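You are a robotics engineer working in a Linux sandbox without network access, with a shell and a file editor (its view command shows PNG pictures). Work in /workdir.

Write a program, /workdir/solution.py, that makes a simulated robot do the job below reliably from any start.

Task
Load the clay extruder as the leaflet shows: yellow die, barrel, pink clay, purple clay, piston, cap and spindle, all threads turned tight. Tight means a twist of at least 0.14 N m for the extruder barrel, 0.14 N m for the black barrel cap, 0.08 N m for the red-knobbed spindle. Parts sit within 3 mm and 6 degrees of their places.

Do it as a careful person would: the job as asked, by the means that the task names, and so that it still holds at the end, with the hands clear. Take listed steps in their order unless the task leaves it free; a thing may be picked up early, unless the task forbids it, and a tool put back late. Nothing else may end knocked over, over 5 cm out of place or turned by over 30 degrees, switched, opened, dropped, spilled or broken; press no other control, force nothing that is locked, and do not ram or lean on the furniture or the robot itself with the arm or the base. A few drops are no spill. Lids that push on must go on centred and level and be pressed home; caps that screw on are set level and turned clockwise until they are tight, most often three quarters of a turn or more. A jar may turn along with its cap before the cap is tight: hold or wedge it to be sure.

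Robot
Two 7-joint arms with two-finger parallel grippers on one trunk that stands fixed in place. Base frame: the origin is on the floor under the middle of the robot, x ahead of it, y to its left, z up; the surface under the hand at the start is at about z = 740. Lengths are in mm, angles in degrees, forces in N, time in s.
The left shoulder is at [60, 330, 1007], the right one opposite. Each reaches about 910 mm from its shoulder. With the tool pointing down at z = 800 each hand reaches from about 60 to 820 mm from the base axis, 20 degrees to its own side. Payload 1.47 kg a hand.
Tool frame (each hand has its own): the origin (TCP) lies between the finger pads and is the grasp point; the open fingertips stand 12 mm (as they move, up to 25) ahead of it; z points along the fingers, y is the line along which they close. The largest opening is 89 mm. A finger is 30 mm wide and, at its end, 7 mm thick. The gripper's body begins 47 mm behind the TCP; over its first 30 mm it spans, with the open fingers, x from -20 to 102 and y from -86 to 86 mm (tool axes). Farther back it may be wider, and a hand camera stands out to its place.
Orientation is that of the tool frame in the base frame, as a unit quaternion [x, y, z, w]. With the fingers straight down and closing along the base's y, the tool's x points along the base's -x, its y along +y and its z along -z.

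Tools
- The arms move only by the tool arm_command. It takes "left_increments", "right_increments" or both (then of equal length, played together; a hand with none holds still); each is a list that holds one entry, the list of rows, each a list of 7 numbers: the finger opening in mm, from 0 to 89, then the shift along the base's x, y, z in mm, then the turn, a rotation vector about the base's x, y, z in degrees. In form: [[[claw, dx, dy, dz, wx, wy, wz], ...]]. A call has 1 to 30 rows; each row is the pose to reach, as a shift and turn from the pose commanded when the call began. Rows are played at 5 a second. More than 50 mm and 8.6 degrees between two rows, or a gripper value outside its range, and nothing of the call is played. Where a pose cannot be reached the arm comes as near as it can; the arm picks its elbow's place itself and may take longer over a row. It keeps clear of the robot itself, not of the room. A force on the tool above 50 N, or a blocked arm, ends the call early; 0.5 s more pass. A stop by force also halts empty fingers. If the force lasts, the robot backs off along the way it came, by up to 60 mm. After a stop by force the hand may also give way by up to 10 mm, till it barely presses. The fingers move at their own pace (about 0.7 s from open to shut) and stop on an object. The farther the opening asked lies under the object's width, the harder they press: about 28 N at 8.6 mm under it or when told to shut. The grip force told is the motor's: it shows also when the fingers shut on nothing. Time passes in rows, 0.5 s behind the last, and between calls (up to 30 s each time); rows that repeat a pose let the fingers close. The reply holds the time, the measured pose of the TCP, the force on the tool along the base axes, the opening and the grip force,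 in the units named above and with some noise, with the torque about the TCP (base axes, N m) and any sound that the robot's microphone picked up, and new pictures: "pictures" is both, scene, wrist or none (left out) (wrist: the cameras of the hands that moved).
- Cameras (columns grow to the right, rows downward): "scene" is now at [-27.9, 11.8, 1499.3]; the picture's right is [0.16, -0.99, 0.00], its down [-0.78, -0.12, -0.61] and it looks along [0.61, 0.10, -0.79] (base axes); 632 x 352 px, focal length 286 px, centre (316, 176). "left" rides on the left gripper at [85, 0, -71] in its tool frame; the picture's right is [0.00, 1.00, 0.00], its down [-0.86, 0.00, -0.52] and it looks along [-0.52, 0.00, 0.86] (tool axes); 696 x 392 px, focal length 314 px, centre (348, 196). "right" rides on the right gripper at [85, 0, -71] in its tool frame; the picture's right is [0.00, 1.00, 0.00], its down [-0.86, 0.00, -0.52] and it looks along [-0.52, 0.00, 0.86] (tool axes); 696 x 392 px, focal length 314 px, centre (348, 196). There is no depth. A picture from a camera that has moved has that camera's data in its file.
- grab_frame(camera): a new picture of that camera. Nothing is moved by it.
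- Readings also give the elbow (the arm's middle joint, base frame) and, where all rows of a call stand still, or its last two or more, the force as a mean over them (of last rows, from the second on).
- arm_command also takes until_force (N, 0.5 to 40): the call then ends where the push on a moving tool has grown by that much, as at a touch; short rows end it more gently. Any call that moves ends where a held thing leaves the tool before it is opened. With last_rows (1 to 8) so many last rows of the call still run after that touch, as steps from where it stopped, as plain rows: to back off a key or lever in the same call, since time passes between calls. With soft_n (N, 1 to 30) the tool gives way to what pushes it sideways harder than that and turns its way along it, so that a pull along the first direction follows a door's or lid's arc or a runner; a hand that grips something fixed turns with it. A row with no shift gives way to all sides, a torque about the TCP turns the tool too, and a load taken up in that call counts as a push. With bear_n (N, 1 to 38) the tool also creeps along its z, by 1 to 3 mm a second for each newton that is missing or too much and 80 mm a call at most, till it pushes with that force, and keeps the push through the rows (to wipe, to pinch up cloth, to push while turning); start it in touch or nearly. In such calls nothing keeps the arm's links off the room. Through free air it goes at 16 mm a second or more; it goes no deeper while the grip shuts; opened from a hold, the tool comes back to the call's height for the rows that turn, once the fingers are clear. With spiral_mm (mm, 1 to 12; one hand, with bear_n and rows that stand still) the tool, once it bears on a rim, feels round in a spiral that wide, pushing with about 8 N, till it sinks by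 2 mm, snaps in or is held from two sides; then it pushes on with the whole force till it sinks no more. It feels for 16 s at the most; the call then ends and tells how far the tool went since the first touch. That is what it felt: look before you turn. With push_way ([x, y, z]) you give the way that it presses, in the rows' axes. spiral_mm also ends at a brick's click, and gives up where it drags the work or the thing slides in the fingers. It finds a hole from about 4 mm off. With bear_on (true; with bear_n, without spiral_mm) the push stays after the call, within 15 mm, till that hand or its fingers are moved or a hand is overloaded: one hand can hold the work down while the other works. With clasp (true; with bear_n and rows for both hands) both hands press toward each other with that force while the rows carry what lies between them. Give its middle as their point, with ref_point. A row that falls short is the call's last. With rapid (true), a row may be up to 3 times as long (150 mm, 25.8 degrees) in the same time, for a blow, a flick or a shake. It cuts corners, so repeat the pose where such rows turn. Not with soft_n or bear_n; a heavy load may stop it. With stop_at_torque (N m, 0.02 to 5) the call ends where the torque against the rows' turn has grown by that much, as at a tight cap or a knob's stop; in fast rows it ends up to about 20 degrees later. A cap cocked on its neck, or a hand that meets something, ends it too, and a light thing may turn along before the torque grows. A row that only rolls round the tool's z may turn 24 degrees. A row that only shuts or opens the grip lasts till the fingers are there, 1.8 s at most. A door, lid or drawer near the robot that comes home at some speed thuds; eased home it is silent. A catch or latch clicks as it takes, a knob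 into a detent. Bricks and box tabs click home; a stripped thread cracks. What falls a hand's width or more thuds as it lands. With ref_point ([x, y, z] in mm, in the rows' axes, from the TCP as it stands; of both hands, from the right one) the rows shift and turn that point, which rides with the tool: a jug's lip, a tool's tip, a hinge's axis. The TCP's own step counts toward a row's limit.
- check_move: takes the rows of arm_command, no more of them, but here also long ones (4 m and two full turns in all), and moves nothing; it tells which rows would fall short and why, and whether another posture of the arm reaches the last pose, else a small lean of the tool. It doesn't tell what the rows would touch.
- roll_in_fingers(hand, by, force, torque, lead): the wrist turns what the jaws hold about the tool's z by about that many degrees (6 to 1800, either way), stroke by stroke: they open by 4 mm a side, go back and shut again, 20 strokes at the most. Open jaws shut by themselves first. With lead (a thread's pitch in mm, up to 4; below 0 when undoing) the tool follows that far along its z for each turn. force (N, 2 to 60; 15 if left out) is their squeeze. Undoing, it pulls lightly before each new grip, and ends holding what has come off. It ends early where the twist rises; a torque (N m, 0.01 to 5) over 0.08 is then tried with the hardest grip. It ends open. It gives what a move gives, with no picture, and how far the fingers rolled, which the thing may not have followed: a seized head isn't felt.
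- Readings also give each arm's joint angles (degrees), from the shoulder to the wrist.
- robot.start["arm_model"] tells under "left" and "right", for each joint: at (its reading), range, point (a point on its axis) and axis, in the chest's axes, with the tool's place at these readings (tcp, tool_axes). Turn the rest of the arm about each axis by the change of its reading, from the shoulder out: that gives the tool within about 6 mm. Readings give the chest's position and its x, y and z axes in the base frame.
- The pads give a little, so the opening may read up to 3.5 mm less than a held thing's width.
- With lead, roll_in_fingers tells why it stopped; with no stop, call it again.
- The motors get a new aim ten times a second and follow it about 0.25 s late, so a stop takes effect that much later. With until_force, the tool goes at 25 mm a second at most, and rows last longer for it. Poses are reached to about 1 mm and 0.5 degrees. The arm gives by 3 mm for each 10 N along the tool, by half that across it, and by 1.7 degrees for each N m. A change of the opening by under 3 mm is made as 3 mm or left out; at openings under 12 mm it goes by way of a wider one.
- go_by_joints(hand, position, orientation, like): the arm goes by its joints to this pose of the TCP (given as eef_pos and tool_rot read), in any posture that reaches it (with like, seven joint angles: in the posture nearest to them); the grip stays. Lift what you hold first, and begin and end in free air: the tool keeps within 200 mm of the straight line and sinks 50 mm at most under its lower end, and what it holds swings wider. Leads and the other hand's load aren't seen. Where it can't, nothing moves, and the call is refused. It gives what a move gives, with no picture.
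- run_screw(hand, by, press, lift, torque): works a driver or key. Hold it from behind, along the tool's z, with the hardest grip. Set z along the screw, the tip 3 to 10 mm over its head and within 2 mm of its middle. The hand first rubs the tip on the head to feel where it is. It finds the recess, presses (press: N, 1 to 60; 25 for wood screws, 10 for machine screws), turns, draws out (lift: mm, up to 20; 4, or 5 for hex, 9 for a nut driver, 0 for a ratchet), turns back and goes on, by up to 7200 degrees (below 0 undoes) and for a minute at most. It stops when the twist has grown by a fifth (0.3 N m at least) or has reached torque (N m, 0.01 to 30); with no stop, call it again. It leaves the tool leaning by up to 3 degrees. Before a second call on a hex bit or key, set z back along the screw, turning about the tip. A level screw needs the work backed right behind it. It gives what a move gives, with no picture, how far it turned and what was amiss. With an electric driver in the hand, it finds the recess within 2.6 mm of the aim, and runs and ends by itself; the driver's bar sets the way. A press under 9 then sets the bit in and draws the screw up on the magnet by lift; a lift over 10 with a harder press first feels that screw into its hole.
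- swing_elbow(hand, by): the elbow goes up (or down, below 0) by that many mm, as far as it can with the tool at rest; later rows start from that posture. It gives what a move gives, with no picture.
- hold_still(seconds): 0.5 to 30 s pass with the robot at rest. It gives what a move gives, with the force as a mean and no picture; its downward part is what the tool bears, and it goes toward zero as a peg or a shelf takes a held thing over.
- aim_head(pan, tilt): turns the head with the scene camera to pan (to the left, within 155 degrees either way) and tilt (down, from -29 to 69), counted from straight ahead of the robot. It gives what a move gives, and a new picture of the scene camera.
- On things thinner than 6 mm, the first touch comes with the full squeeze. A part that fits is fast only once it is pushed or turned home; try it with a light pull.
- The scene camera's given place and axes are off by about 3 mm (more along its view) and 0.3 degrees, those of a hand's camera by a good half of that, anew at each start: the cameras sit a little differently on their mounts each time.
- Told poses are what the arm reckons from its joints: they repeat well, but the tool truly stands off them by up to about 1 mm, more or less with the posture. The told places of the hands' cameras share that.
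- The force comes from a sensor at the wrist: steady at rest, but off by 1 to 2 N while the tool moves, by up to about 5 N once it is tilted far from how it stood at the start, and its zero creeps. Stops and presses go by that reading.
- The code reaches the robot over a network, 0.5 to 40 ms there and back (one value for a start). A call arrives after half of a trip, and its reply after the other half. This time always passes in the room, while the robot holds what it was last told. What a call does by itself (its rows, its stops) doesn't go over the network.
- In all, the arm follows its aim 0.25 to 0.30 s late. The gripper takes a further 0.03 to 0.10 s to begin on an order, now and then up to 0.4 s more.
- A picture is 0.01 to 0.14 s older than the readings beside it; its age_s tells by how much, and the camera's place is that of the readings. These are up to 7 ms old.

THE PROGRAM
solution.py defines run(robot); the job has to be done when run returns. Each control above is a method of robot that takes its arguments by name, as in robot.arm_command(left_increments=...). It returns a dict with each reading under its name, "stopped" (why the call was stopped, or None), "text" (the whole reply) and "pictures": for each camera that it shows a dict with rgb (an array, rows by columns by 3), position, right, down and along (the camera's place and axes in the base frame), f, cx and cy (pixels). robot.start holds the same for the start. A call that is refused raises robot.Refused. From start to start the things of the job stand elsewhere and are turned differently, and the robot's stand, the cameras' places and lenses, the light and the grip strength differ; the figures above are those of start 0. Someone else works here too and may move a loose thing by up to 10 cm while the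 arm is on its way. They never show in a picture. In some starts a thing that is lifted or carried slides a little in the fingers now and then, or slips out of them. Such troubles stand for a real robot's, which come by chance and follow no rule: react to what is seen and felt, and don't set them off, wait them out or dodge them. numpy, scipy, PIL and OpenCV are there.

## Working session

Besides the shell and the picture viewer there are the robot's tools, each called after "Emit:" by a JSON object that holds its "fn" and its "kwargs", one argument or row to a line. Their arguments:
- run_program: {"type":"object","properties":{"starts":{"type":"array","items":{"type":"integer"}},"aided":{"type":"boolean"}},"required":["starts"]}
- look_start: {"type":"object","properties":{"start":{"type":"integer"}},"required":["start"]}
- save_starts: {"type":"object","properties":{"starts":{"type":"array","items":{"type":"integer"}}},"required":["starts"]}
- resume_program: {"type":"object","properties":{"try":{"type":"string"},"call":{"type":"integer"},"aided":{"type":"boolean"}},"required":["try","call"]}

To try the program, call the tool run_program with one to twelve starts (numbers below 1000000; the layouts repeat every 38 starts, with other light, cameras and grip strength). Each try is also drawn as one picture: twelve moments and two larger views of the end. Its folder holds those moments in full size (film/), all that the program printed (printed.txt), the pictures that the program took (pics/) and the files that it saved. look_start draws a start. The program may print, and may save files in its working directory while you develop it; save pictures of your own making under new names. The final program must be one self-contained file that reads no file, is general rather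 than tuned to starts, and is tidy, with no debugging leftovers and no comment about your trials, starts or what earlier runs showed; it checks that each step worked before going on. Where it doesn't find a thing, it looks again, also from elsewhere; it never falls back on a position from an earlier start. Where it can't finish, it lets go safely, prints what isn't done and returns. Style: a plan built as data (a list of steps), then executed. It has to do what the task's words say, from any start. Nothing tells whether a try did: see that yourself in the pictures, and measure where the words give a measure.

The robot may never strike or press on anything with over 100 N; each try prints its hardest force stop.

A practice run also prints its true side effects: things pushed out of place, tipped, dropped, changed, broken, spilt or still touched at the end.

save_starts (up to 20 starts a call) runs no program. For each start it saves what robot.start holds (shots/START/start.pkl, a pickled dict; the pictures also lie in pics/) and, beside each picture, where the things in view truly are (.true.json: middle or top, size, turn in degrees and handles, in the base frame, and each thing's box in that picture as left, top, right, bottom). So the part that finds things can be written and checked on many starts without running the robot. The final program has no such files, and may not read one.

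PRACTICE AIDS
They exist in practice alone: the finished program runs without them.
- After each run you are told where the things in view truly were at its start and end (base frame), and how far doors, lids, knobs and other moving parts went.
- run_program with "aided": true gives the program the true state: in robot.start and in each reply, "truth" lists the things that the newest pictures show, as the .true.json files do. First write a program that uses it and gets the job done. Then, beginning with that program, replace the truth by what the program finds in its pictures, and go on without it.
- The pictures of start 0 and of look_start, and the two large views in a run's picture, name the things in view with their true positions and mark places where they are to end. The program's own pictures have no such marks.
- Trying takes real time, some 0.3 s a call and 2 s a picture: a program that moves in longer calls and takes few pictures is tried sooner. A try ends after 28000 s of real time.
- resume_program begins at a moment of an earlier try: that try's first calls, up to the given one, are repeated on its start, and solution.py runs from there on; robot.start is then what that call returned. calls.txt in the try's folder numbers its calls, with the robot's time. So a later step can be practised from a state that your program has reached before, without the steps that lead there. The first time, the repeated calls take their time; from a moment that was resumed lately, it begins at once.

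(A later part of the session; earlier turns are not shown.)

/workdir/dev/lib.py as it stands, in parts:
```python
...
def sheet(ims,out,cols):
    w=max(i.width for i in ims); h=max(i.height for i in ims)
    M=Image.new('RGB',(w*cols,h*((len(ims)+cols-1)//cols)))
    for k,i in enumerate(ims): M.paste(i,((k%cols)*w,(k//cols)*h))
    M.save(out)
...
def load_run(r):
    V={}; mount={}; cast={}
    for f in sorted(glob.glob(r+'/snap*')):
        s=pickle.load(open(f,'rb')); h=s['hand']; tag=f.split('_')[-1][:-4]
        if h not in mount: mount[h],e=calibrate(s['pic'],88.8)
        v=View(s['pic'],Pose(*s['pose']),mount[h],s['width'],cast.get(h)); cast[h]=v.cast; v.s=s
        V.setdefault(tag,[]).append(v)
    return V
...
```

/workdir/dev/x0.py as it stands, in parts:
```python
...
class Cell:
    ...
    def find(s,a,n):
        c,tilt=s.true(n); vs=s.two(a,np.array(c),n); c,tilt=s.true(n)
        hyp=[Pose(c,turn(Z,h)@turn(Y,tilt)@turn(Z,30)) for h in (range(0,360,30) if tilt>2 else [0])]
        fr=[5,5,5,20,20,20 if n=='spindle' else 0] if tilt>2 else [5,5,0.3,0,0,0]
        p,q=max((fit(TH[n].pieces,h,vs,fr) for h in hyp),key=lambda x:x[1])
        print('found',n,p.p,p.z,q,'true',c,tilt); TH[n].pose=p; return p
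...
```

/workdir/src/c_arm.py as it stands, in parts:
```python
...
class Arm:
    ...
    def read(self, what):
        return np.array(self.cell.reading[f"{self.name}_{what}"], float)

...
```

```bash
cd /workdir && python tab2.py && cat tab2.py && cat shots/0/pics/000_scene.true.json | head -c 3500
```

```text
board | die | barrel | spindle
 0 595  100 -90 |  697  182 754 y 118 t  0 |  755  133 765 y  45 t105 |  742 -124 755 y 160 t 86
 1 595  100 -90 |  736  251 754 y  10 t  0 |  700  157 768 y -57 t 96 |  708 -154 760 y  15 t 77
 2 645  100 -90 |  689  210 754 y-117 t  0 |  775   -5 768 y 100 t 96 |  659 -200 755 y  77 t 86
 3 595  100 -90 |  658  209 754 y -21 t  0 |  697    9 768 y  11 t 96 |  712 -170 760 y -87 t 76
 4 595  100 -90 |  593  227 754 y  39 t  0 |  722  151 768 y  58 t 96 |  640 -209 756 y -59 t 67
 5 595  -50 -90 |  751  111 751 y  44 t 40 |  727 -279 768 y -37 t 96 |  580 -294 760 y  62 t 77
 6 595   50 -90 |  726  112 754 y-174 t  0 |  720 -147 768 y  93 t 96 |  653 -294 751 y  10 t 76
 7 595 -100 -90 |  720   30 754 y  -8 t  0 |  694 -137 768 y   2 t 96 |  604 -344 760 y -72 t 77
 8 595   50 -90 |  734  175 754 y -18 t  0 |  686  -92 768 y  60 t 96 |  577 -244 757 y -67 t 69
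 9 595  -50 -90 |  750  131 752 y -87 t 41 |  711  -94 768 y -92 t 96 |  609 -379 751 y -49 t 77
10 595   50 -90 |  744  144 754 y-158 t  0 |  616 -140 768 y  36 t 96 |  610 -206 760 y -60 t 77
11 595  -50 -90 |  743   69 754 y -85 t  0 |  699 -257 768 y 142 t 96 |  612 -331 760 y 171 t 76
12 645 -100 -90 |  642  116 754 y -61 t  0 |  732 -196 768 y -86 t 96 |  670 -388 755 y -16 t 86
13 595  100 -90 |  714  214 754 y   9 t  0 |  579  219 768 y 173 t 96 |  628 -186 760 y -14 t 77
14 595 -100 -90 |  694 -165 754 y-174 t  0 |  720 -277 768 y 135 t 96 |  695 -357 760 y  22 t 77
15 595    0 -90 |  587   87 754 y  94 t  0 |  730  131 768 y  97 t 96 |  587 -230 760 y  68 t 76
16 645    0 -90 |  632  142 754 y -29 t  0 |  741  -84 768 y -12 t 96 |  666 -285 760 y 161 t 77
17 595   50 -90 |  582  199 754 y-101 t  0 |  749  -64 764 y  62 t105 |  745 -175 756 y  24 t 67
18 595   50 -90 |  613  150 754 y  28 t  0 |  722    4 768 y 121 t 96 |  559 -240 755 y 120 t 86
19 595    0 -90 |  607  204 754 y  25 t  0 |  777  116 759 y  -7 t 96 |  561 -264 760 y-114 t 77
20 595  100 -90 |  750  105 752 y 112 t 46 |  661  -69 768 y 180 t 96 |  699 -139 760 y 125 t 77
21 595    0 -90 |  718    3 754 y-145 t  0 |  685   89 768 y   1 t 96 |  589 -242 760 y-164 t 77
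22 595 -100 -90 |  725  -19 754 y 102 t  0 |  696 -194 768 y  90 t 96 |  682 -377 760 y-175 t 76
23 595    0 -90 |  739  196 754 y-166 t  0 |  686   22 768 y-114 t 96 |  717 -276 760 y -77 t 77
24 595   50 -90 |  751   64 751 y 127 t 38 |  705 -131 768 y  61 t 96 |  696 -213 760 y 133 t 77
25 595   50 -90 |  642  162 754 y 136 t  0 |  754  -59 763 y -31 t 88 |  658 -229 760 y-165 t 76
26 645  150 -90 |  728  131 754 y -56 t  0 |  671   47 768 y-130 t 96 |  768 -136 758 y-113 t 72
27 595  100 -90 |  736   -7 754 y 103 t  0 |  692  231 768 y-141 t 96 |  653 -213 756 y -69 t 67
28 645  100 -90 |  734  237 754 y   0 t  0 |  777   61 768 y -19 t 96 |  627 -265 751 y  59 t 76
29 595  100 -90 |  741  176 754 y-179 t  0 |  648  -69 768 y -99 t 96 |  683 -237 751 y -60 t 77
30 595  100 -90 |  595  258 754 y 149 t  0 |  687   80 768 y 118 t 96 |  672 -237 751 y -40 t 77
31 645  -50 -90 |  715   34 754 y -93 t  0 |  728 -222 768 y -20 t 95 |  699 -322 760 y 166 t 76
32 645   50 -90 |  734  195 754 y  -9 t  0 |  772   -5 768 y-148 t 96 |  628 -178 760 y 175 t 77
33 595   50 -90 |  739   50 754 y   2 t  0 |  618  -62 768 y-114 t 96 |  605 -281 751 y -39 t 77
34 595   50 -90 |  585  192 754 y 138 t  0 |  682   29 768 y 176 t 96 |  614 -264 756 y -66 t 67
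35 595    0 -90 |  584  117 754 y 112 t  0 |  609 -116 768 y 147 t 96 |  614 -265 760 y-166 t 77
36 645  150 -90 |  726  119 754 y 160 t  0 |  624  -74 768 y-130 t 96 |  746 -136 760 y -48 t 77
37 595  100 -90 |  575  216 754 y  58 t  0 |  715  -67 768 y 112 t 96 |  627 -169 760 y -37 t 77
pink purple piston cap
 0  479  169 760 y-135 t  0| 418  139 751 y-155 t  0| 487  -95 757 y 167 t  0| 471  106 758 y  99 t  0
 1  528  335 760 y  30 t  0| 457   79 760 y   6 t  0| 460  130 757 y -75 t  0| 504  387 758 y   4 t  0
 2  588  389 760 y  57 t  0| 471    7 751 y  68 t  0| 592  -66 757 y-130 t  0| 518  329 758 y 131 t  0
 3  466   19 760 y  -4 t  0| 459  120 760 y -61 t  0| 449  -79 757 y 128 t  0| 534  383 758 y 124 t  0
 4  473   94 760 y  75 t  0| 530 -154 760 y  60 t  0| 423  207 750 y  88 t 90| 462  152 758 y-117 t  0
 5  479 -189 760 y 126 t  0| 450 -132 760 y  29 t  0| 458  -42 757 y   4 t  0| 469   10 758 y  21 t  0
 6  499  -78 760 y -83 t  0| 488   93 760 y-124 t  0| 429 -112 750 y -90 t 90| 446  144 758 y -57 t  0
 7  501 -188 760 y-116 t  0| 503  -95 760 y -94 t  0| 455 -209 757 y  60 t  0| 429 -136 754 y-178 t 16
 8  471   18 760 y 150 t  0| 480 -107 760 y  88 t  0| 494 -191 757 y -38 t  0| 466  140 758 y 154 t  0
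 9  462   35 760 y  83 t  0| 420 -129 751 y  51 t  0| 424 -174 748 y 165 t  0| 454   88 758 y  40 t  0
10  463 -150 760 y-137 t  0| 456   41 760 y -38 t  0| 502  161 757 y-143 t  0| 430  201 754 y  82 t 17
11  452  -88 760 y  29 t  0| 450 -179 760 y-154 t  0| 491  -58 757 y -94 t  0| 472   20 758 y   6 t  0
12  515 -195 760 y -60 t  0| 503  -78 760 y 119 t  0| 604   14 757 y 104 t  0| 502  145 758 y-163 t  0
13  485   37 760 y-111 t  0| 426   87 751 y -66 t  0| 510  186 757 y   8 t  0| 490  386 758 y-117 t  0
14  424 -285 751 y-123 t  0| 456  -12 760 y -36 t  0| 526 -372 757 y  -7 t  0| 508  189 758 y  50 t  0
15  461  -61 760 y -71 t  0| 470  -23 760 y-144 t  0| 482 -287 757 y  31 t  0| 446   78 758 y -90 t  0
16  513 -174 760 y   8 t  0| 571 -289 760 y 179 t  0| 541   78 757 y -13 t  0| 565  291 758 y-134 t  0
17  449  115 760 y -57 t  0| 423  -73 751 y  34 t  0| 522  233 757 y -78 t  0| 510  309 758 y  35 t  0
18  416  137 749 y  79 t 90| 501 -128 760 y  10 t  0| 452   73 757 y 173 t  0| 507  297 758 y 167 t  0
19  420  -69 749 y -80 t 90| 521  -91 760 y-105 t  0| 419  133 748 y 152 t  0| 505  242 758 y  37 t  0
20  534  396 760 y  58 t  0| 528 -194 760 y -58 t  0| 481   24 757 y -18 t  0| 553  222 758 y  -2 t  0
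21  413  107 749 y -87 t 90| 456   47 760 y  19 t  0| 481  184 757 y  68 t  0| 447  240 758 y 137 t  0
22  414  122 749 y  88 t 90| 477  -82 760 y -44 t  0| 466 -228 757 y -55 t  0| 493   93 758 y -34 t  0
23  485  188 760 y 127 t  0| 453  -75 760 y -47 t  0| 460   77 757 y -86 t  0| 459  250 758 y-169 t  0
24  470  311 760 y 135 t  0| 485   24 760 y  40 t  0| 417  -56 748 y 149 t  0| 532  328 758 y  28 t  0
25  477 -145 760 y  34 t  0| 485  -15 760 y -46 t  0| 516 -156 757 y-102 t  0| 473  212 758 y  27 t  0
26  543  300 760 y  61 t  0| 523   11 760 y  64 t  0| 469  127 748 y-131 t  0| 523  245 758 y 114 t  0
27  467  208 760 y  75 t  0| 488   33 760 y  86 t  0| 528 -177 757 y -88 t  0| 489  373 758 y -70 t  0
28  461  147 749 y -87 t 90| 468  -66 751 y -39 t  0| 532   98 757 y 167 t  0| 522  313 758 y 130 t  0
29  470  158 760 y  51 t  0| 449  -98 760 y  28 t  0| 453 -145 757 y  -2 t  0| 541  263 758 y-141 t  0
30  419  170 749 y  81 t 90| 497   70 760 y 110 t  0| 419   25 748 y -79 t  0| 552  376 758 y -56 t  0
31  530 -139 760 y 142 t  0| 575 -208 760 y -74 t  0| 524 -288 757 y-116 t  0| 521  195 758 y-157 t  0
32  475  216 751 y -42 t  0| 473   32 751 y  10 t  0| 575 -205 757 y -83 t  0| 552  -78 758 y-163 t  0
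33  495 -138 760 y-168 t  0| 432   70 749 y  90 t 90| 418  -46 748 y 127 t  0| 440  187 757 y  99 t 29
34  454 -119 760 y 179 t  0| 416  -86 749 y 100 t 90| 553 -248 757 y-152 t  0| 458   17 758 y -81 t  0
35  447   69 760 y  -2 t  0| 455 -222 760 y -76 t  0| 510 -104 757 y  83 t  0| 432  156 755 y  38 t 18
36  472  337 751 y 164 t  0| 509 -122 760 y-114 t  0| 475  -76 750 y  88 t 90| 559  388 758 y -15 t  0
37  527    6 760 y  91 t  0| 498  168 760 y-104 t  0| 462 -154 757 y-100 t  0| 467  286 758 y 116 t  0
{((-14.0, 0.0, 24.0), -90.0)}
import json,pickle,glob
D=[]
for i in range(38):
    T={}
    for c in ['scene','left','right']:
        for t in json.load(open(f'shots/{i}/pics/000_{c}.true.json'))['things']:
            T[t['name']]=t
    D.append(T)
def f(T,n):
    if n not in T: return ' '*22+'-'
    t=T[n]; c=t['centre']; return '%4d %4d %3d y%4d t%3d'%(c[0],c[1],c[2],t['yaw'],t['tilt'])
print('board | die | barrel | spindle')
for i,T in enumerate(D):
    b=T['brown work board']
    print('%2d'%i,'%d %4d %d'%(b['centre'][0],b['centre'][1],b['yaw']),'|',f(T,'yellow hair die'),'|',f(T,'extruder barrel'),'|',f(T,'red-knobbed spindle'))
print('pink purple piston cap')
for i,T in enumerate(D):
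    print('%2d'%i,'|'.join(f(T,n) for n in ['pink clay slug','purple clay slug','brass piston','black barrel cap']))
print(set((tuple(a-b for a,b in zip(T['extruder stand']['centre'],T['brown work board']['centre'])),T['extruder stand']['yaw']) for T in D))
{"time_s": 0.0, "things": [{"name": "yellow hair die", "centre": [697.0, 182.0, 754.0], "size": [24.0, 24.0, 11.0], "yaw": 118.0, "tilt": 0, "foot_top_z": [749.0, 760.0], "box": [298, 138, 305, 145]}, {"name": "pink clay slug", "centre": [479.0, 169.0, 760.0], "size": [19.0, 19.0, 22.0], "yaw": -135.0, "tilt": 0, "foot_top_z": [749.0, 771.0], "box": [289, 185, 295, 193]}, {"name": "purple clay slug", "centre": [418.0, 139.0, 751.0], "size": [19.0, 19.0, 22.0], "yaw": -155.0, "tilt": 0, "foot_top_z": [740.0, 762.0], "box": [295, 204, 301, 213]}, {"name": "brass piston", "centre": [487.0, -95.0, 757.0], "size": [20.0, 20.0, 16.0], "yaw": 167.0, "tilt": 0, "foot_top_z": [749.0, 765.0], "box": [373, 195, 380, 203]}, {"name": "extruder barrel", "centre": [755.0, 133.0, 765.0], "size": [42.0, 42.0, 84.0], "yaw": 45.0, "tilt": 105, "foot_top_z": [726.0, 803.0], "box": [305, 125, 329, 137]}, {"name": "black barrel cap", "centre": [471.0, 106.0, 758.0], "size": [38.0, 38.0, 19.0], "yaw": 99.0, "tilt": 0, "foot_top_z": [749.0, 768.0], "box": [305, 188, 318, 201]}, {"name": "red-knobbed spindle", "centre": [742.0, -124.0, 755.0], "size": [34.0, 34.0, 68.0], "yaw": 160.0, "tilt": 86, "foot_top_z": [736.0, 775.0], "box": [382, 133, 393, 149]}, {"name": "extruder stand", "centre": [581.0, 100.0, 783.0], "size": [124.0, 112.0, 68.0], "yaw": -90.0, "tilt": 0, "foot_top_z": [749.0, 817.0], "box": [298, 148, 339, 184]}, {"name": "green rope die", "centre": [640.0, 255.0, 754.0], "size": [24.0, 24.0, 11.0], "yaw": -90.0, "tilt": 0, "foot_top_z":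 [749.0, 760.0], "box": [275, 147, 282, 154]}, {"name": "brown work board", "centre": [595.0, 100.0, 759.0], "size": [600.0, 300.0, 39.0], "yaw": -90.0, "tilt": 0, "foot_top_z": [740.0, 779.0], "box": [220, 128, 410, 218]}, {"name": "red ribbon die", "centre": [695.0, 285.0, 754.0], "size": [24.0, 24.0, 11.0], "yaw": -90.0, "tilt": 0, "foot_top_z": [749.0, 760.0], "box": [271, 135, 277, 142]}]}
```

```bash
cd /workdir && for f in dev/e9.py dev/e10.py dev/e11.py dev/e12.py dev/e13.py dev/e14.py dev/e15.py; do echo "#### $f"; cat $f; done; ls runs
```

```text
#### dev/e9.py
MOUTH=[Drum(('steel','glare'),14.2,-0.3,0,ease=0.1)]
def run(robot):
    c=Cell(robot); S=c.load('/workdir/runs/017_start37/state.pkl'); A,B=c.R,c.L
    B.opening=17; held=np.array([-.2,0,26.2])
    m=np.array([573,102.5,889.]); R=tool_axes(B.outward(m))
    B.move(Pose(m+[0,0,16]-R@held,R),rest=1); B.glide([0,0,-16],stride=2,until_force=2); c.say(B,'down'); print('bottom',(B.pose@held)-[0,0,8])
    B.grip(34); c.text(); B.glide([0,0,40]); c.snap(B,'after'); B.grip(89); vs=c.two(B,m,'in',170); print(c.true('piston'))
    p,q=fit(TH['barrel'].pieces,Pose(m-[0,0,42]),vs,[5,5,.5,0,0,0]); print('barrel',p.p,q); m=p.p+[0,0,42]
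    n='cap'; d=c.find(B,n); R=tool_axes(0); w=38.4
    g=Pose([*d.p[:2],749+3+fingertip(w)],R)
    B.travel(g.shifted([0,0,50])); B.grip(58); B.move(g); B.grip(0); c.say(B,'grip'); held=B.pose.inv()@d
    B.glide([0,0,30]); v=c.snap(B,'held'); p,q=fit(TH[n].pieces,B.pose@held,[v],[3,3,1,3,3,0]); print(held.p,(B.pose.inv()@p).p,(B.pose.inv()@p).z,q,c.true(n))
    h=(B.pose.inv()@p).p; R=tool_axes(B.outward(m)+90); g=Pose(m+[0,0,9.5+8]-R@h,R); B.travel(g.shifted([0,0,20])); B.move(g,rest=1); c.snap(B,'over')
    B.glide([0,0,-24],stride=2,until_force=3); c.say(B,'down'); print('bottom',(B.pose@h)[2]-9.5); c.snap(B,'down'); print(c.true('cap'))
    B.play([[0,0,0,0,0,-15*i] for i in range(1,13)],bear_n=5,stop_at_torque=0.1,ref_point=list(B.pose.R@h)); c.say(B,'turn'); c.text(); print('bottom',(B.pose@h)[2]-9.5)
    B.call('roll_in_fingers',hand='left',by=1500,force=20,torque=0.2,lead=2); c.say(B,'roll'); c.text()
    B.opening=B.width; B.glide([0,0,40]); c.snap(B,'rolled'); print(c.T['black barrel cap'],c.T['extruder stand']); B.grip(89); c.two(B,m+[0,0,8],'capped',170); B.park()
    b=c.find(A,'spindle')
    x=-b.z; y=unit(np.cross(-Z,x)); R=np.c_[x,y,np.cross(x,y)]
    print(b.R, b@[0,0,-34])
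    c.save('state.pkl',m=m,b=(b.p,b.R))
#### dev/e10.py
def run(robot):
    c=Cell(robot); S=c.load('/workdir/runs/017_start37/state.pkl'); A,B=c.R,c.L
    B.grip(0); held=np.array([-.2,0,26.2])
    m=np.array([572.5,102.6,889.]); R=tool_axes(B.outward(m))
    def rep(t): print('  ',t,((B.pose@held)-[0,0,8]-m),'F',B.read('wrist_force'),'M',B.read('torque'),'tilt %.1f'%angle(B.pose.z,-Z),(c.last['stopped'] or '')[:20])
    for off in ([0,0],[-1,0],[0,1],[-1,1],[1,1],[-1,-1]):
        B.move(Pose(m+[*off,11]-R@held,R),rest=1); B.glide([0,0,-10],stride=1,until_force=1.5); rep('touch')
        B.glide([0,0,8],stride=4)
    B.move(Pose(m+[0,0,11]-R@held,R),rest=1); B.glide([0,0,-10],stride=1,until_force=1.5); rep('touch')
    for f in (4,8,12,18,25):
        B.play([[0]*6]*6,bear_n=f,soft_n=1); rep(f)
        if (B.pose@held)[2]-8-m[2]<-7: break
    v=c.snap(B,'over'); print(c.true('barrel'),c.true('piston'),B.pose@held)
    B.grip(34); c.text(); B.glide([0,0,40]); c.snap(B,'after'); print(c.true('barrel'),c.true('piston'))
#### dev/e11.py
def run(robot):
    c=Cell(robot); S=c.load('/workdir/runs/017_start37/state.pkl'); A,B=c.R,c.L
    B.grip(0); c.say(B,'shut'); tip=fingertip(0); print(tip)
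    m=np.array([572.5,102.6,889.]); R=tool_axes(B.outward(m))
    def rep(t): print('  ',t,((B.pose@held)-m),'F',B.read('wrist_force'),'tilt %.1f'%angle(B.pose.z,-Z),(c.last['stopped'] or '')[:20], [l for l in c.last['text'].split('\n') if 'sound' in l or 'click' in l])
    held=np.array([0,0,tip])
    B.move(Pose(m+[0,0,12]-R@held,R),rest=1); B.glide([0,0,-10],stride=2,until_force=2); rep('touch')
    for f in (10,16,22,30):
        B.play([[0]*6]*6,bear_n=f); rep(f)
    B.glide([0,0,30]); c.snap(B,'flush'); print(c.true('piston'),c.true('barrel'))
    held=np.array([-15,0,tip]); R=tool_axes(B.outward(m),40)
    B.move(Pose(m+[0,0,30]-R@held,R)); B.move(Pose(m+[0,0,6]-R@held,R),rest=1); B.glide([0,0,-12],stride=2,until_force=2); rep('touch'); c.snap(B,'corner')
    for f in (10,16,22,30):
        B.play([[0]*6]*6,bear_n=f,push_way=[0,0,-1]); rep(f)
    c.snap(B,'corner'); B.glide([0,0,40]); c.snap(B,'deep'); print(c.true('piston'),c.true('barrel'))
#### dev/e12.py
def run(robot):
    c=Cell(robot); S=c.load('/workdir/runs/017_start37/state.pkl'); A,B=c.R,c.L
    B.opening=0; B.glide([0,0,30]); B.grip(89)
    m=np.array([572.5,102.4,889.]); c.two(B,m,'in',170)
    n='cap'; d=c.find(B,n); R=tool_axes(0); w=38.4
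    g=Pose([*d.p[:2],749+3+fingertip(w)],R)
    B.travel(g.shifted([0,0,50])); B.grip(58); B.move(g); B.grip(0); held=B.pose.inv()@d
    B.glide([0,0,30]); v=c.snap(B,'held'); p,q=fit(TH[n].pieces,B.pose@held,[v],[3,3,1,3,3,0])
    h=(B.pose.inv()@p).p; R=tool_axes(B.outward(m)+90); g=Pose(m+[0,0,9.5+8]-R@h,R); B.travel(g.shifted([0,0,20])); B.move(g,rest=1); c.snap(B,'over')
    B.glide([0,0,-24],stride=2,until_force=3); c.say(B,'down'); print('bottom',(B.pose@h)[2]-9.5); c.snap(B,'down'); print(c.true('cap'))
    B.play([[0,0,0,0,0,-15*i] for i in range(1,13)],bear_n=5,stop_at_torque=0.1,ref_point=list(B.pose.R@h)); c.say(B,'turn'); print('bottom',(B.pose@h)[2]-9.5)
    B.call('roll_in_fingers',hand='left',by=1500,force=20,torque=0.2,lead=2); c.say(B,'roll'); c.text()
    B.opening=B.width; B.glide([0,0,40]); c.snap(B,'rolled'); print(c.T['black barrel cap'],c.T['extruder stand']); B.grip(89); c.two(B,m+[0,0,8],'capped',170); B.park()
    b=c.find(A,'spindle')
    x=-b.z; y=unit(np.cross(-Z,x)); R=np.c_[x,y,np.cross(x,y)]
    g=Pose(b@[0,0,-8],R); g=g.shifted(-g.z*(fingertip(7)-3)); print(A.strain(g),g.z,(g@[15,0,25])[2],(g@[-15,0,25])[2])
    c.save('state.pkl',m=m,b=(b.p,b.R))
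#### dev/e13.py
def run(robot):
    c=Cell(robot); S=c.load('/workdir/runs/022_start37/state.pkl'); A,B=c.R,c.L
    b=Pose(*S['b']); m=S['m']; sp=TH['spindle'].pieces
    k=b@[0,0,27]; g=Pose([k[0]-6,k[1],753+fingertip(32)],tool_axes(bearing(-b.z)))
    A.travel(g.shifted([0,0,60])); A.grip(50); A.move(g); A.grip(0); c.say(A,'knob'); A.glide([0,0,40]); A.glide([-80,60,0]); A.glide([0,0,-44],until_force=2); c.say(A,'laid'); A.grip(50); A.glide([0,0,50]); c.snap(A,'laid'); A.grip(89)
    b=c.find(A,'spindle')
    x=-b.z; y=unit(np.cross(-Z,x)); R=np.c_[x,y,np.cross(x,y)]
    g=Pose(b@[0,0,-4],R); g=g.shifted(-g.z*(fingertip(7)-4.5))
    A.travel(g.shifted(-g.z*60)); A.grip(20); c.snap(A,'hover')
    A.move(g.shifted(-g.z*8)); A.glide(A.aim.way_to(g),stride=2,until_force=3); c.say(A,'at'); A.grip(0); c.say(A,'grip'); c.snap(A,'grip')
    held=A.pose.inv()@b
    A.glide([0,0,40]); v=c.snap(A,'held'); c.say(A,'lift')
    p,q=fit(sp,A.pose@held,[v],[3,1,3,5,5,10]); h2=A.pose.inv()@p; print(held.p,held.z,h2.p,h2.z,q)
    H=min((Pose([430,0,980],swing(h2.z,Z))@Pose(-h2.p) for _ in [0]),key=A.strain)
    H=min((H.turned(turn(Z,k),[430,0,980]) for k in range(0,360,10)),key=lambda h:A.strain(h)+abs(bearing(h.z)-80)/2)
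    A.travel(H); c.say(A,'H'); v=c.snap(A,'H'); b=A.pose@h2; print(b.p,b.z,c.true('spindle'))
    g=min((Pose(b@[0,0,19+fingertip(30)],tool_axes(bearing(H.z)+k)) for k in (90,-90)),key=B.strain)
    B.travel(g.shifted([0,0,70])); B.grip(54); v=c.snap(B,'over')
    p,q=fit(sp[:1],b,[v],[4,4,1,0,0,30]); print('B sees',p.p,p.z,q,'corner',bearing(p.x)%60,'closing',bearing(g.y)%60)
    g=Pose(p@[0,0,19+fingertip(30)],g.R)
    B.move(g,stride=15); c.say(B,'at'); c.snap(B,'at')
    B.grip(0); c.say(B,'grip'); c.say(A,'grip'); c.snap(B,'grip')
    A.grip(40); A.glide(-A.pose.z*100); c.say(B,'alone'); vb=c.snap(B,'alone'); va=c.snap(A,'alone')
    for vs in ([vb],[va],[va,vb]):
        p2,q=fit(sp,p,vs,[3,3,3,5,5,20]); h=B.pose.inv()@p2; print('in B',h.p,h.z,q)
    print(c.true('spindle'),p2.p); h=B.pose.inv()@p
    A.grip(89); A.park()
    tip=h@[0,0,-34]; R=tool_axes(B.outward(m)+90); top=np.r_[m[:2],897.5]
    g=Pose(top+[0,0,8]-R@tip,R); B.travel(g.shifted([0,0,20])); B.move(g,rest=1); c.snap(B,'over'); print(c.true('spindle'),B.pose@h.p)
    B.glide([0,0,-24],stride=2,until_force=2); c.say(B,'down'); print('tip',(B.pose@tip)); c.snap(B,'down'); print(c.true('spindle'))
    c.save('state.pkl',m=m,tip=tip)
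    B.play([[0,0,0,0,0,-15*i] for i in range(1,13)],bear_n=4,stop_at_torque=0.1,ref_point=list(B.pose.R@tip)); c.say(B,'turn'); print('tip',(B.pose@tip))
    B.call('roll_in_fingers',hand='left',by=1800,force=20,torque=0.12,lead=1.5); c.say(B,'roll'); c.text()
    B.opening=B.width; c.snap(B,'rolled'); B.glide([0,0,40]); c.snap(B,'rolled'); print(c.T['red-knobbed spindle'],c.T['extruder stand'])
#### dev/e14.py
def run(robot):
    c=Cell(robot); S=c.load('/workdir/runs/022_start37/state.pkl'); A,B=c.R,c.L
    m=S['m']; A.opening=0; top=np.r_[m[:2],897.5]
    h=Pose([-4.2,0,20.0],swing(Z,-X)); tip=h@[0,0,-34]
    R=tool_axes(110,90)@turn(Z,180); g=Pose(top+[0,0,10]-R@tip,R)
    w=B.viewpoint(top+[0,0,25],190,-10,80); print(w.p,B.strain(w)); B.travel(w)
    A.travel(g.shifted([0,0,20])); A.move(g,rest=1); c.snap(A,'over'); c.snap(B,'over'); print(c.true('spindle'),A.pose@h.p)
    A.glide([0,0,-24],stride=2,until_force=2); c.say(A,'down'); print('tip',(A.pose@tip)); c.snap(B,'down'); print(c.true('spindle'))
    A.play([[0,0,0,0,0,-4*i] for i in range(1,11)],bear_n=3,push_way=[0,0,-1],ref_point=list(A.pose.R@tip)); c.say(A,'turn'); c.text(); print('tip',(A.pose@tip),A.read('joint angles'))
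    A.grip(24); c.snap(B,'free'); print(c.T['red-knobbed spindle']); A.glide(-A.pose.z*60); c.snap(B,'free'); print(c.T['red-knobbed spindle'],c.T['extruder stand'])
    A.grip(89); A.park()
    z=c.true('spindle')[0][2]
    g=Pose([*m[:2],z+21+fingertip(34)],tool_axes(B.outward(m))); B.travel(g.shifted([0,0,40])); B.grip(50); B.move(g)
    B.call('roll_in_fingers',hand='left',by=1800,force=20,torque=0.12,lead=2); c.say(B,'roll'); c.text()
    B.opening=B.width; c.snap(B,'rolled'); B.glide([0,0,40]); c.snap(B,'rolled'); print(c.T['red-knobbed spindle'],c.T['extruder stand'])
#### dev/e15.py
def run(robot):
    c=Cell(robot); S=c.load('/workdir/runs/022_start37/state.pkl'); A,B=c.R,c.L
    B.opening=50
    for k in range(2):
        B.call('roll_in_fingers',hand='left',by=1800,force=20,torque=0.12,lead=3); c.say(B,'roll'); c.text()
        B.opening=B.width; c.snap(B,'rolled'); print(c.T['red-knobbed spindle'],c.T['extruder stand'],c.T['black barrel cap'])
    B.grip(0); c.say(B,'grip')
    for k in range(6):
        B.play([[0,0,0,0,0,-0.4]]*3); c.say(B,'twist')
    c.snap(B,'rolled'); print(c.T['red-knobbed spindle'],c.T['extruder stand'],c.T['black barrel cap'])
    B.play([[0,0,0,0,0,2.4]]*3); c.say(B,'back')
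    for k in range(6):
        B.play([[0,0,1,0,0,0]]*3); c.say(B,'pull')
    B.play([[0,0,-6,0,0,0]]*3); B.grip(50)
003_start5
004_start3
005_start35
006_start19
006_start5
007_start0
007_start11
007_start17
007_start20
007_start24
007_start25
007_start33
007_start36
007_start4
007_start9
008_start35
009_start37
010_start37
011_start37
012_start37
013_start37
014_start37
015_start37
016_start37
017_start37
018_start37
019_start37
020_start37
021_start37
022_start37
023_start37
024_start37
025_start37
026_start37
```

View /workdir/start0/pics/000_scene.png

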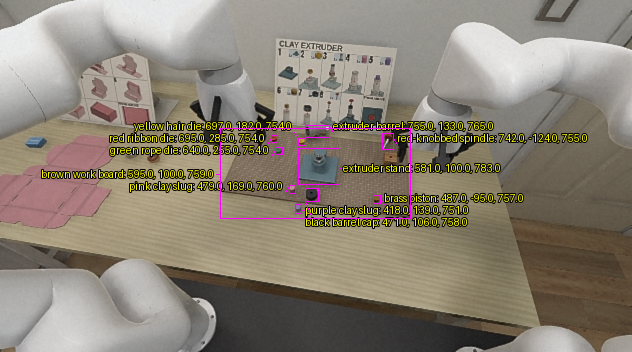

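```bash
cd /workdir && cat > dev/s1.py <<'E'
exec(open('/workdir/dev/lib.py').read())
ims=[]
for r in ['007_start0','007_start17','007_start24','007_start36']:
    V=load_run('runs/'+r)
    for v in V['survey']: ims.append(Image.fromarray(v.rgb.astype('uint8')))
sheet(ims,'v/s1.png',2)
E
python dev/s1.py; ls runs/007_start0 runs/025_start37; tail -30 runs/026_start37/printed.txt | cut -c1-400
```

```text
runs/007_start0:
calls.txt
film
film.png
pics
printed.txt
snap_00_survey.pkl
snap_01_survey.pkl
snap_02_stand.pkl
snap_03_stand.pkl
snap_04_die.pkl
snap_05_die.pkl
snap_06_barrel.pkl
snap_07_barrel.pkl
snap_08_clay.pkl
snap_09_clay.pkl
snap_10_clay.pkl
snap_11_clay.pkl
snap_12_cap.pkl
snap_13_cap.pkl
snap_14_piston.pkl
snap_15_piston.pkl
snap_16_spindle.pkl
snap_17_spindle.pkl
solution.py

runs/025_start37:
calls.txt
film
film.png
pics
printed.txt
snap_00_over.pkl
snap_01_over.pkl
snap_02_down.pkl
snap_03_free.pkl
snap_04_free.pkl
snap_05_rolled.pkl
snap_06_rolled.pkl
solution.py
roll left p [573.1 102.  967.3] z [ 0.01  0.01 -1.  ] F [0.1 0.9 0.2] M [-0.14  0.    0.  ] w 49.9 0.1 the twist at the wrist rose to the torque asked for
   >> time: 838.5 | fingers rolled: 132.0 | strokes: 3 | stopped: the twist at the wrist rose to the torque asked for
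{'name': 'red-knobbed spindle', 'centre': [573.0, 102.0, 920.0], 'size': [34.0, 34.0, 68.0], 'yaw': 98.0, 'tilt': 0, 'foot_top_z': [886.0, 954.0]} {'name': 'extruder stand', 'centre': [579.0, 102.0, 783.0], 'size': [124.0, 112.0, 68.0], 'yaw': -92.0, 'tilt': 0, 'foot_top_z': [749.0, 817.0]} {'name': 'black barrel cap', 'centre': [573.0, 102.0, 888.0], 'size': [38.0, 38.0, 19.0], 'yaw': -178.0, 'ti
roll left p [572.9 101.9 967.3] z [ 0.01  0.01 -1.  ] F [0.1 0.8 0.4] M [-0.12  0.01  0.01] w 48.8 0.2 the twist at the wrist rose to the torque asked for
   >> time: 851.4 | fingers rolled: 1.0 | strokes: 2 | stopped: the twist at the wrist rose to the torque asked for
{'name': 'red-knobbed spindle', 'centre': [573.0, 102.0, 920.0], 'size': [34.0, 34.0, 68.0], 'yaw': 92.0, 'tilt': 0, 'foot_top_z': [886.0, 954.0]} {'name': 'extruder stand', 'centre': [579.0, 102.0, 783.0], 'size': [124.0, 112.0, 68.0], 'yaw': -92.0, 'tilt': 0, 'foot_top_z': [749.0, 817.0]} {'name': 'black barrel cap', 'centre': [573.0, 102.0, 888.0], 'size': [38.0, 38.0, 19.0], 'yaw': -178.0, 'ti
grip left p [572.9 101.9 967.3] z [ 0.01  0.01 -1.  ] F [0.2 0.8 0.4] M [-0.12  0.    0.02] w 33.1 28.0 None
twist left p [572.9 101.9 967.3] z [ 0.01  0.01 -1.  ] F [0.2 0.7 0.4] M [-0.11  0.01  0.14] w 33.1 28.3 None
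twist left p [572.9 101.9 967.3] z [ 0.01  0.01 -1.  ] F [0.  0.7 0.3] M [-0.12 -0.01  0.15] w 33.1 28.6 None
twist left p [572.9 101.9 967.3] z [ 0.01  0.01 -1.  ] F [0.2 0.8 0.5] M [-0.12  0.01  0.16] w 33.1 27.8 None
twist left p [572.9 101.9 967.3] z [ 0.01  0.01 -1.  ] F [-0.1  0.6  0.3] M [-0.11 -0.04  0.15] w 33.1 27.9 None
twist left p [572.9 101.9 967.3] z [ 0.01  0.01 -1.  ] F [0.3 0.7 0.5] M [-0.11  0.04  0.16] w 33.1 28.2 None
twist left p [572.9 101.9 967.3] z [ 0.01  0.01 -1.  ] F [0.1 0.7 0.3] M [-0.11  0.01  0.15] w 33.1 28.4 None
{'name': 'red-knobbed spindle', 'centre': [573.0, 102.0, 920.0], 'size': [34.0, 34.0, 68.0], 'yaw': 90.0, 'tilt': 0, 'foot_top_z': [886.0, 954.0]} {'name': 'extruder stand', 'centre': [579.0, 102.0, 783.0], 'size': [124.0, 112.0, 68.0], 'yaw': -92.0, 'tilt': 0, 'foot_top_z': [749.0, 817.0]} {'name': 'black barrel cap', 'centre': [573.0, 102.0, 888.0], 'size': [38.0, 38.0, 19.0], 'yaw': -178.0, 'ti
back left p [572.9 101.9 967.4] z [ 0.01  0.01 -1.  ] F [0.4 0.9 0.3] M [-0.1   0.02 -0.14] w 33.1 27.9 None
pull left p [572.9 101.9 967.4] z [ 0.01  0.01 -1.  ] F [ 0.7  0.6 -2.4] M [-0.15 -0.04 -0.13] w 33.1 28.1 None
pull left p [572.9 101.9 967.4] z [ 0.01  0.01 -1.  ] F [ 0.7  0.4 -6. ] M [-0.13 -0.04 -0.15] w 33.1 27.7 None
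pull left p [572.9 101.9 967.4] z [ 0.01  0.01 -1.  ] F [ 0.4  0.4 -9.1] M [-0.13 -0.05 -0.15] w 33.1 27.6 None
pull left p [572.9 102.  967.5] z [ 0.01  0.01 -1.  ] F [  0.8   0.3 -11.3] M [-0.16 -0.05 -0.13] w 33.1 27.6 None
pull left p [572.8 102.2 967.6] z [ 0.01  0.01 -1.  ] F [  1.7   0.2 -13. ] M [-0.12 -0.07 -0.06] w 33.1 28.1 None
pull left p [572.6 102.4 967.7] z [ 0.01  0.01 -1.  ] F [  1.    0.1 -13.9] M [-0.1  -0.03 -0.06] w 33.1 27.3 None
```

View /workdir/v/s1.png

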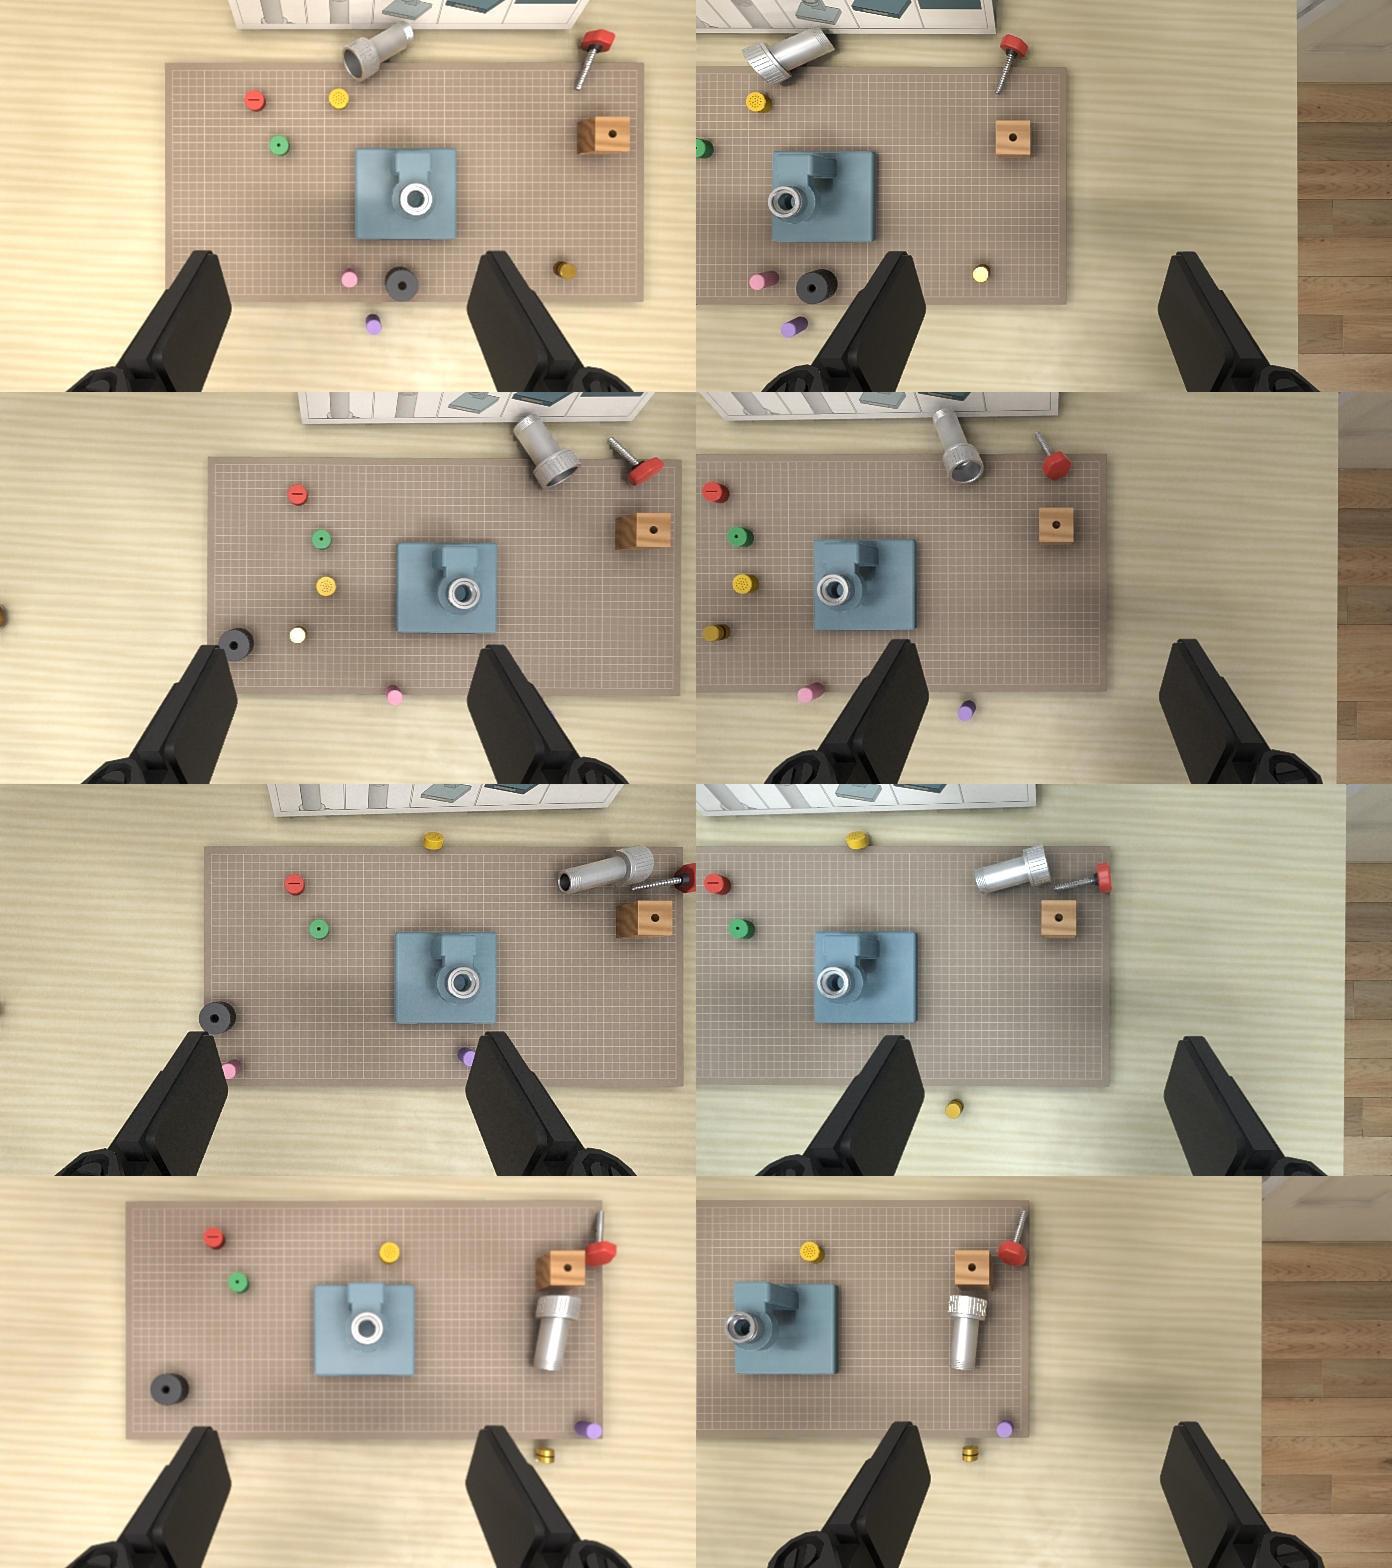

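```bash
cd /workdir
ls runs/005_start35/pics | head -40; ls runs/004_start3/pics | head -30; ls runs/012_start37/*.pkl runs/015_start37/*.pkl runs/009_start37/*.pkl; cat dev/show.py
```

```text
000_left.json
000_left.png
000_right.json
000_right.png
000_scene.json
000_scene.png
006_left.json
006_left.png
009_left.json
009_left.png
011_left.json
011_left.png
014_left.json
014_left.png
016_left.json
016_left.png
018_left.json
018_left.png
021_left.json
021_left.png
024_left.json
024_left.png
028_left.json
028_left.png
034_right.json
034_right.png
039_right.json
039_right.png
044_right.json
044_right.png
049_right.json
049_right.png
054_right.json
054_right.png
059_left.json
059_left.png
061_left.json
061_left.png
064_left.json
064_left.png
000_left.json
000_left.png
000_right.json
000_right.png
000_scene.json
000_scene.png
003_left.json
003_left.png
005_left.json
005_left.png
008_left.json
008_left.png
010_left.json
010_left.png
012_left.json
012_left.png
015_left.json
015_left.png
017_left.json
017_left.png
022_left.json
022_left.png
026_left.json
026_left.png
031_left.json
031_left.png
036_left.json
036_left.png
041_left.json
041_left.png
runs/009_start37/snap_00_survey.pkl
runs/009_start37/snap_01_survey.pkl
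runs/009_start37/snap_02_boss.pkl
runs/009_start37/snap_03_boss.pkl
runs/009_start37/snap_04_die.pkl
runs/009_start37/snap_05_die.pkl
runs/009_start37/snap_06_hover.pkl
runs/009_start37/snap_07_at.pkl
runs/009_start37/snap_08_grip.pkl
runs/009_start37/snap_09_held.pkl
runs/009_start37/snap_10_over.pkl
runs/009_start37/snap_11_down.pkl
runs/009_start37/snap_12_after.pkl
runs/009_start37/state.pkl
runs/012_start37/snap_00_barrel.pkl
runs/012_start37/snap_01_barrel.pkl
runs/012_start37/snap_02_hover.pkl
runs/012_start37/snap_03_grip.pkl
runs/012_start37/snap_04_held.pkl
runs/012_start37/snap_05_H.pkl
runs/012_start37/snap_06_over.pkl
runs/012_start37/snap_07_at.pkl
runs/012_start37/snap_08_at.pkl
runs/012_start37/snap_09_grip.pkl
runs/012_start37/snap_10_alone.pkl
runs/012_start37/snap_11_alone.pkl
runs/012_start37/state.pkl
runs/015_start37/snap_00_over.pkl
runs/015_start37/snap_01_down.pkl
runs/015_start37/snap_02_turned.pkl
runs/015_start37/snap_03_rolled.pkl
runs/015_start37/state.pkl
exec(open('dev/lib.py').read())
import sys
fs=sys.argv[2:]
ims=[]
for f in fs:
    s=pickle.load(open(f,'rb')); im=Image.fromarray(s['pic']['rgb'].astype('uint8')); ImageDraw.Draw(im).text((2,2),f.split('/')[-1],fill=(255,0,0)); ims.append(im)
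sheet(ims,sys.argv[1],2)
```

```bash
cd /workdir && python dev/show.py v/s2.png runs/025_start37/snap_0[0-3]*.pkl runs/009_start37/snap_1[0-2]*.pkl runs/012_start37/snap_11*.pkl runs/015_start37/snap_0[03]*.pkl
```

```text
(no output)
```

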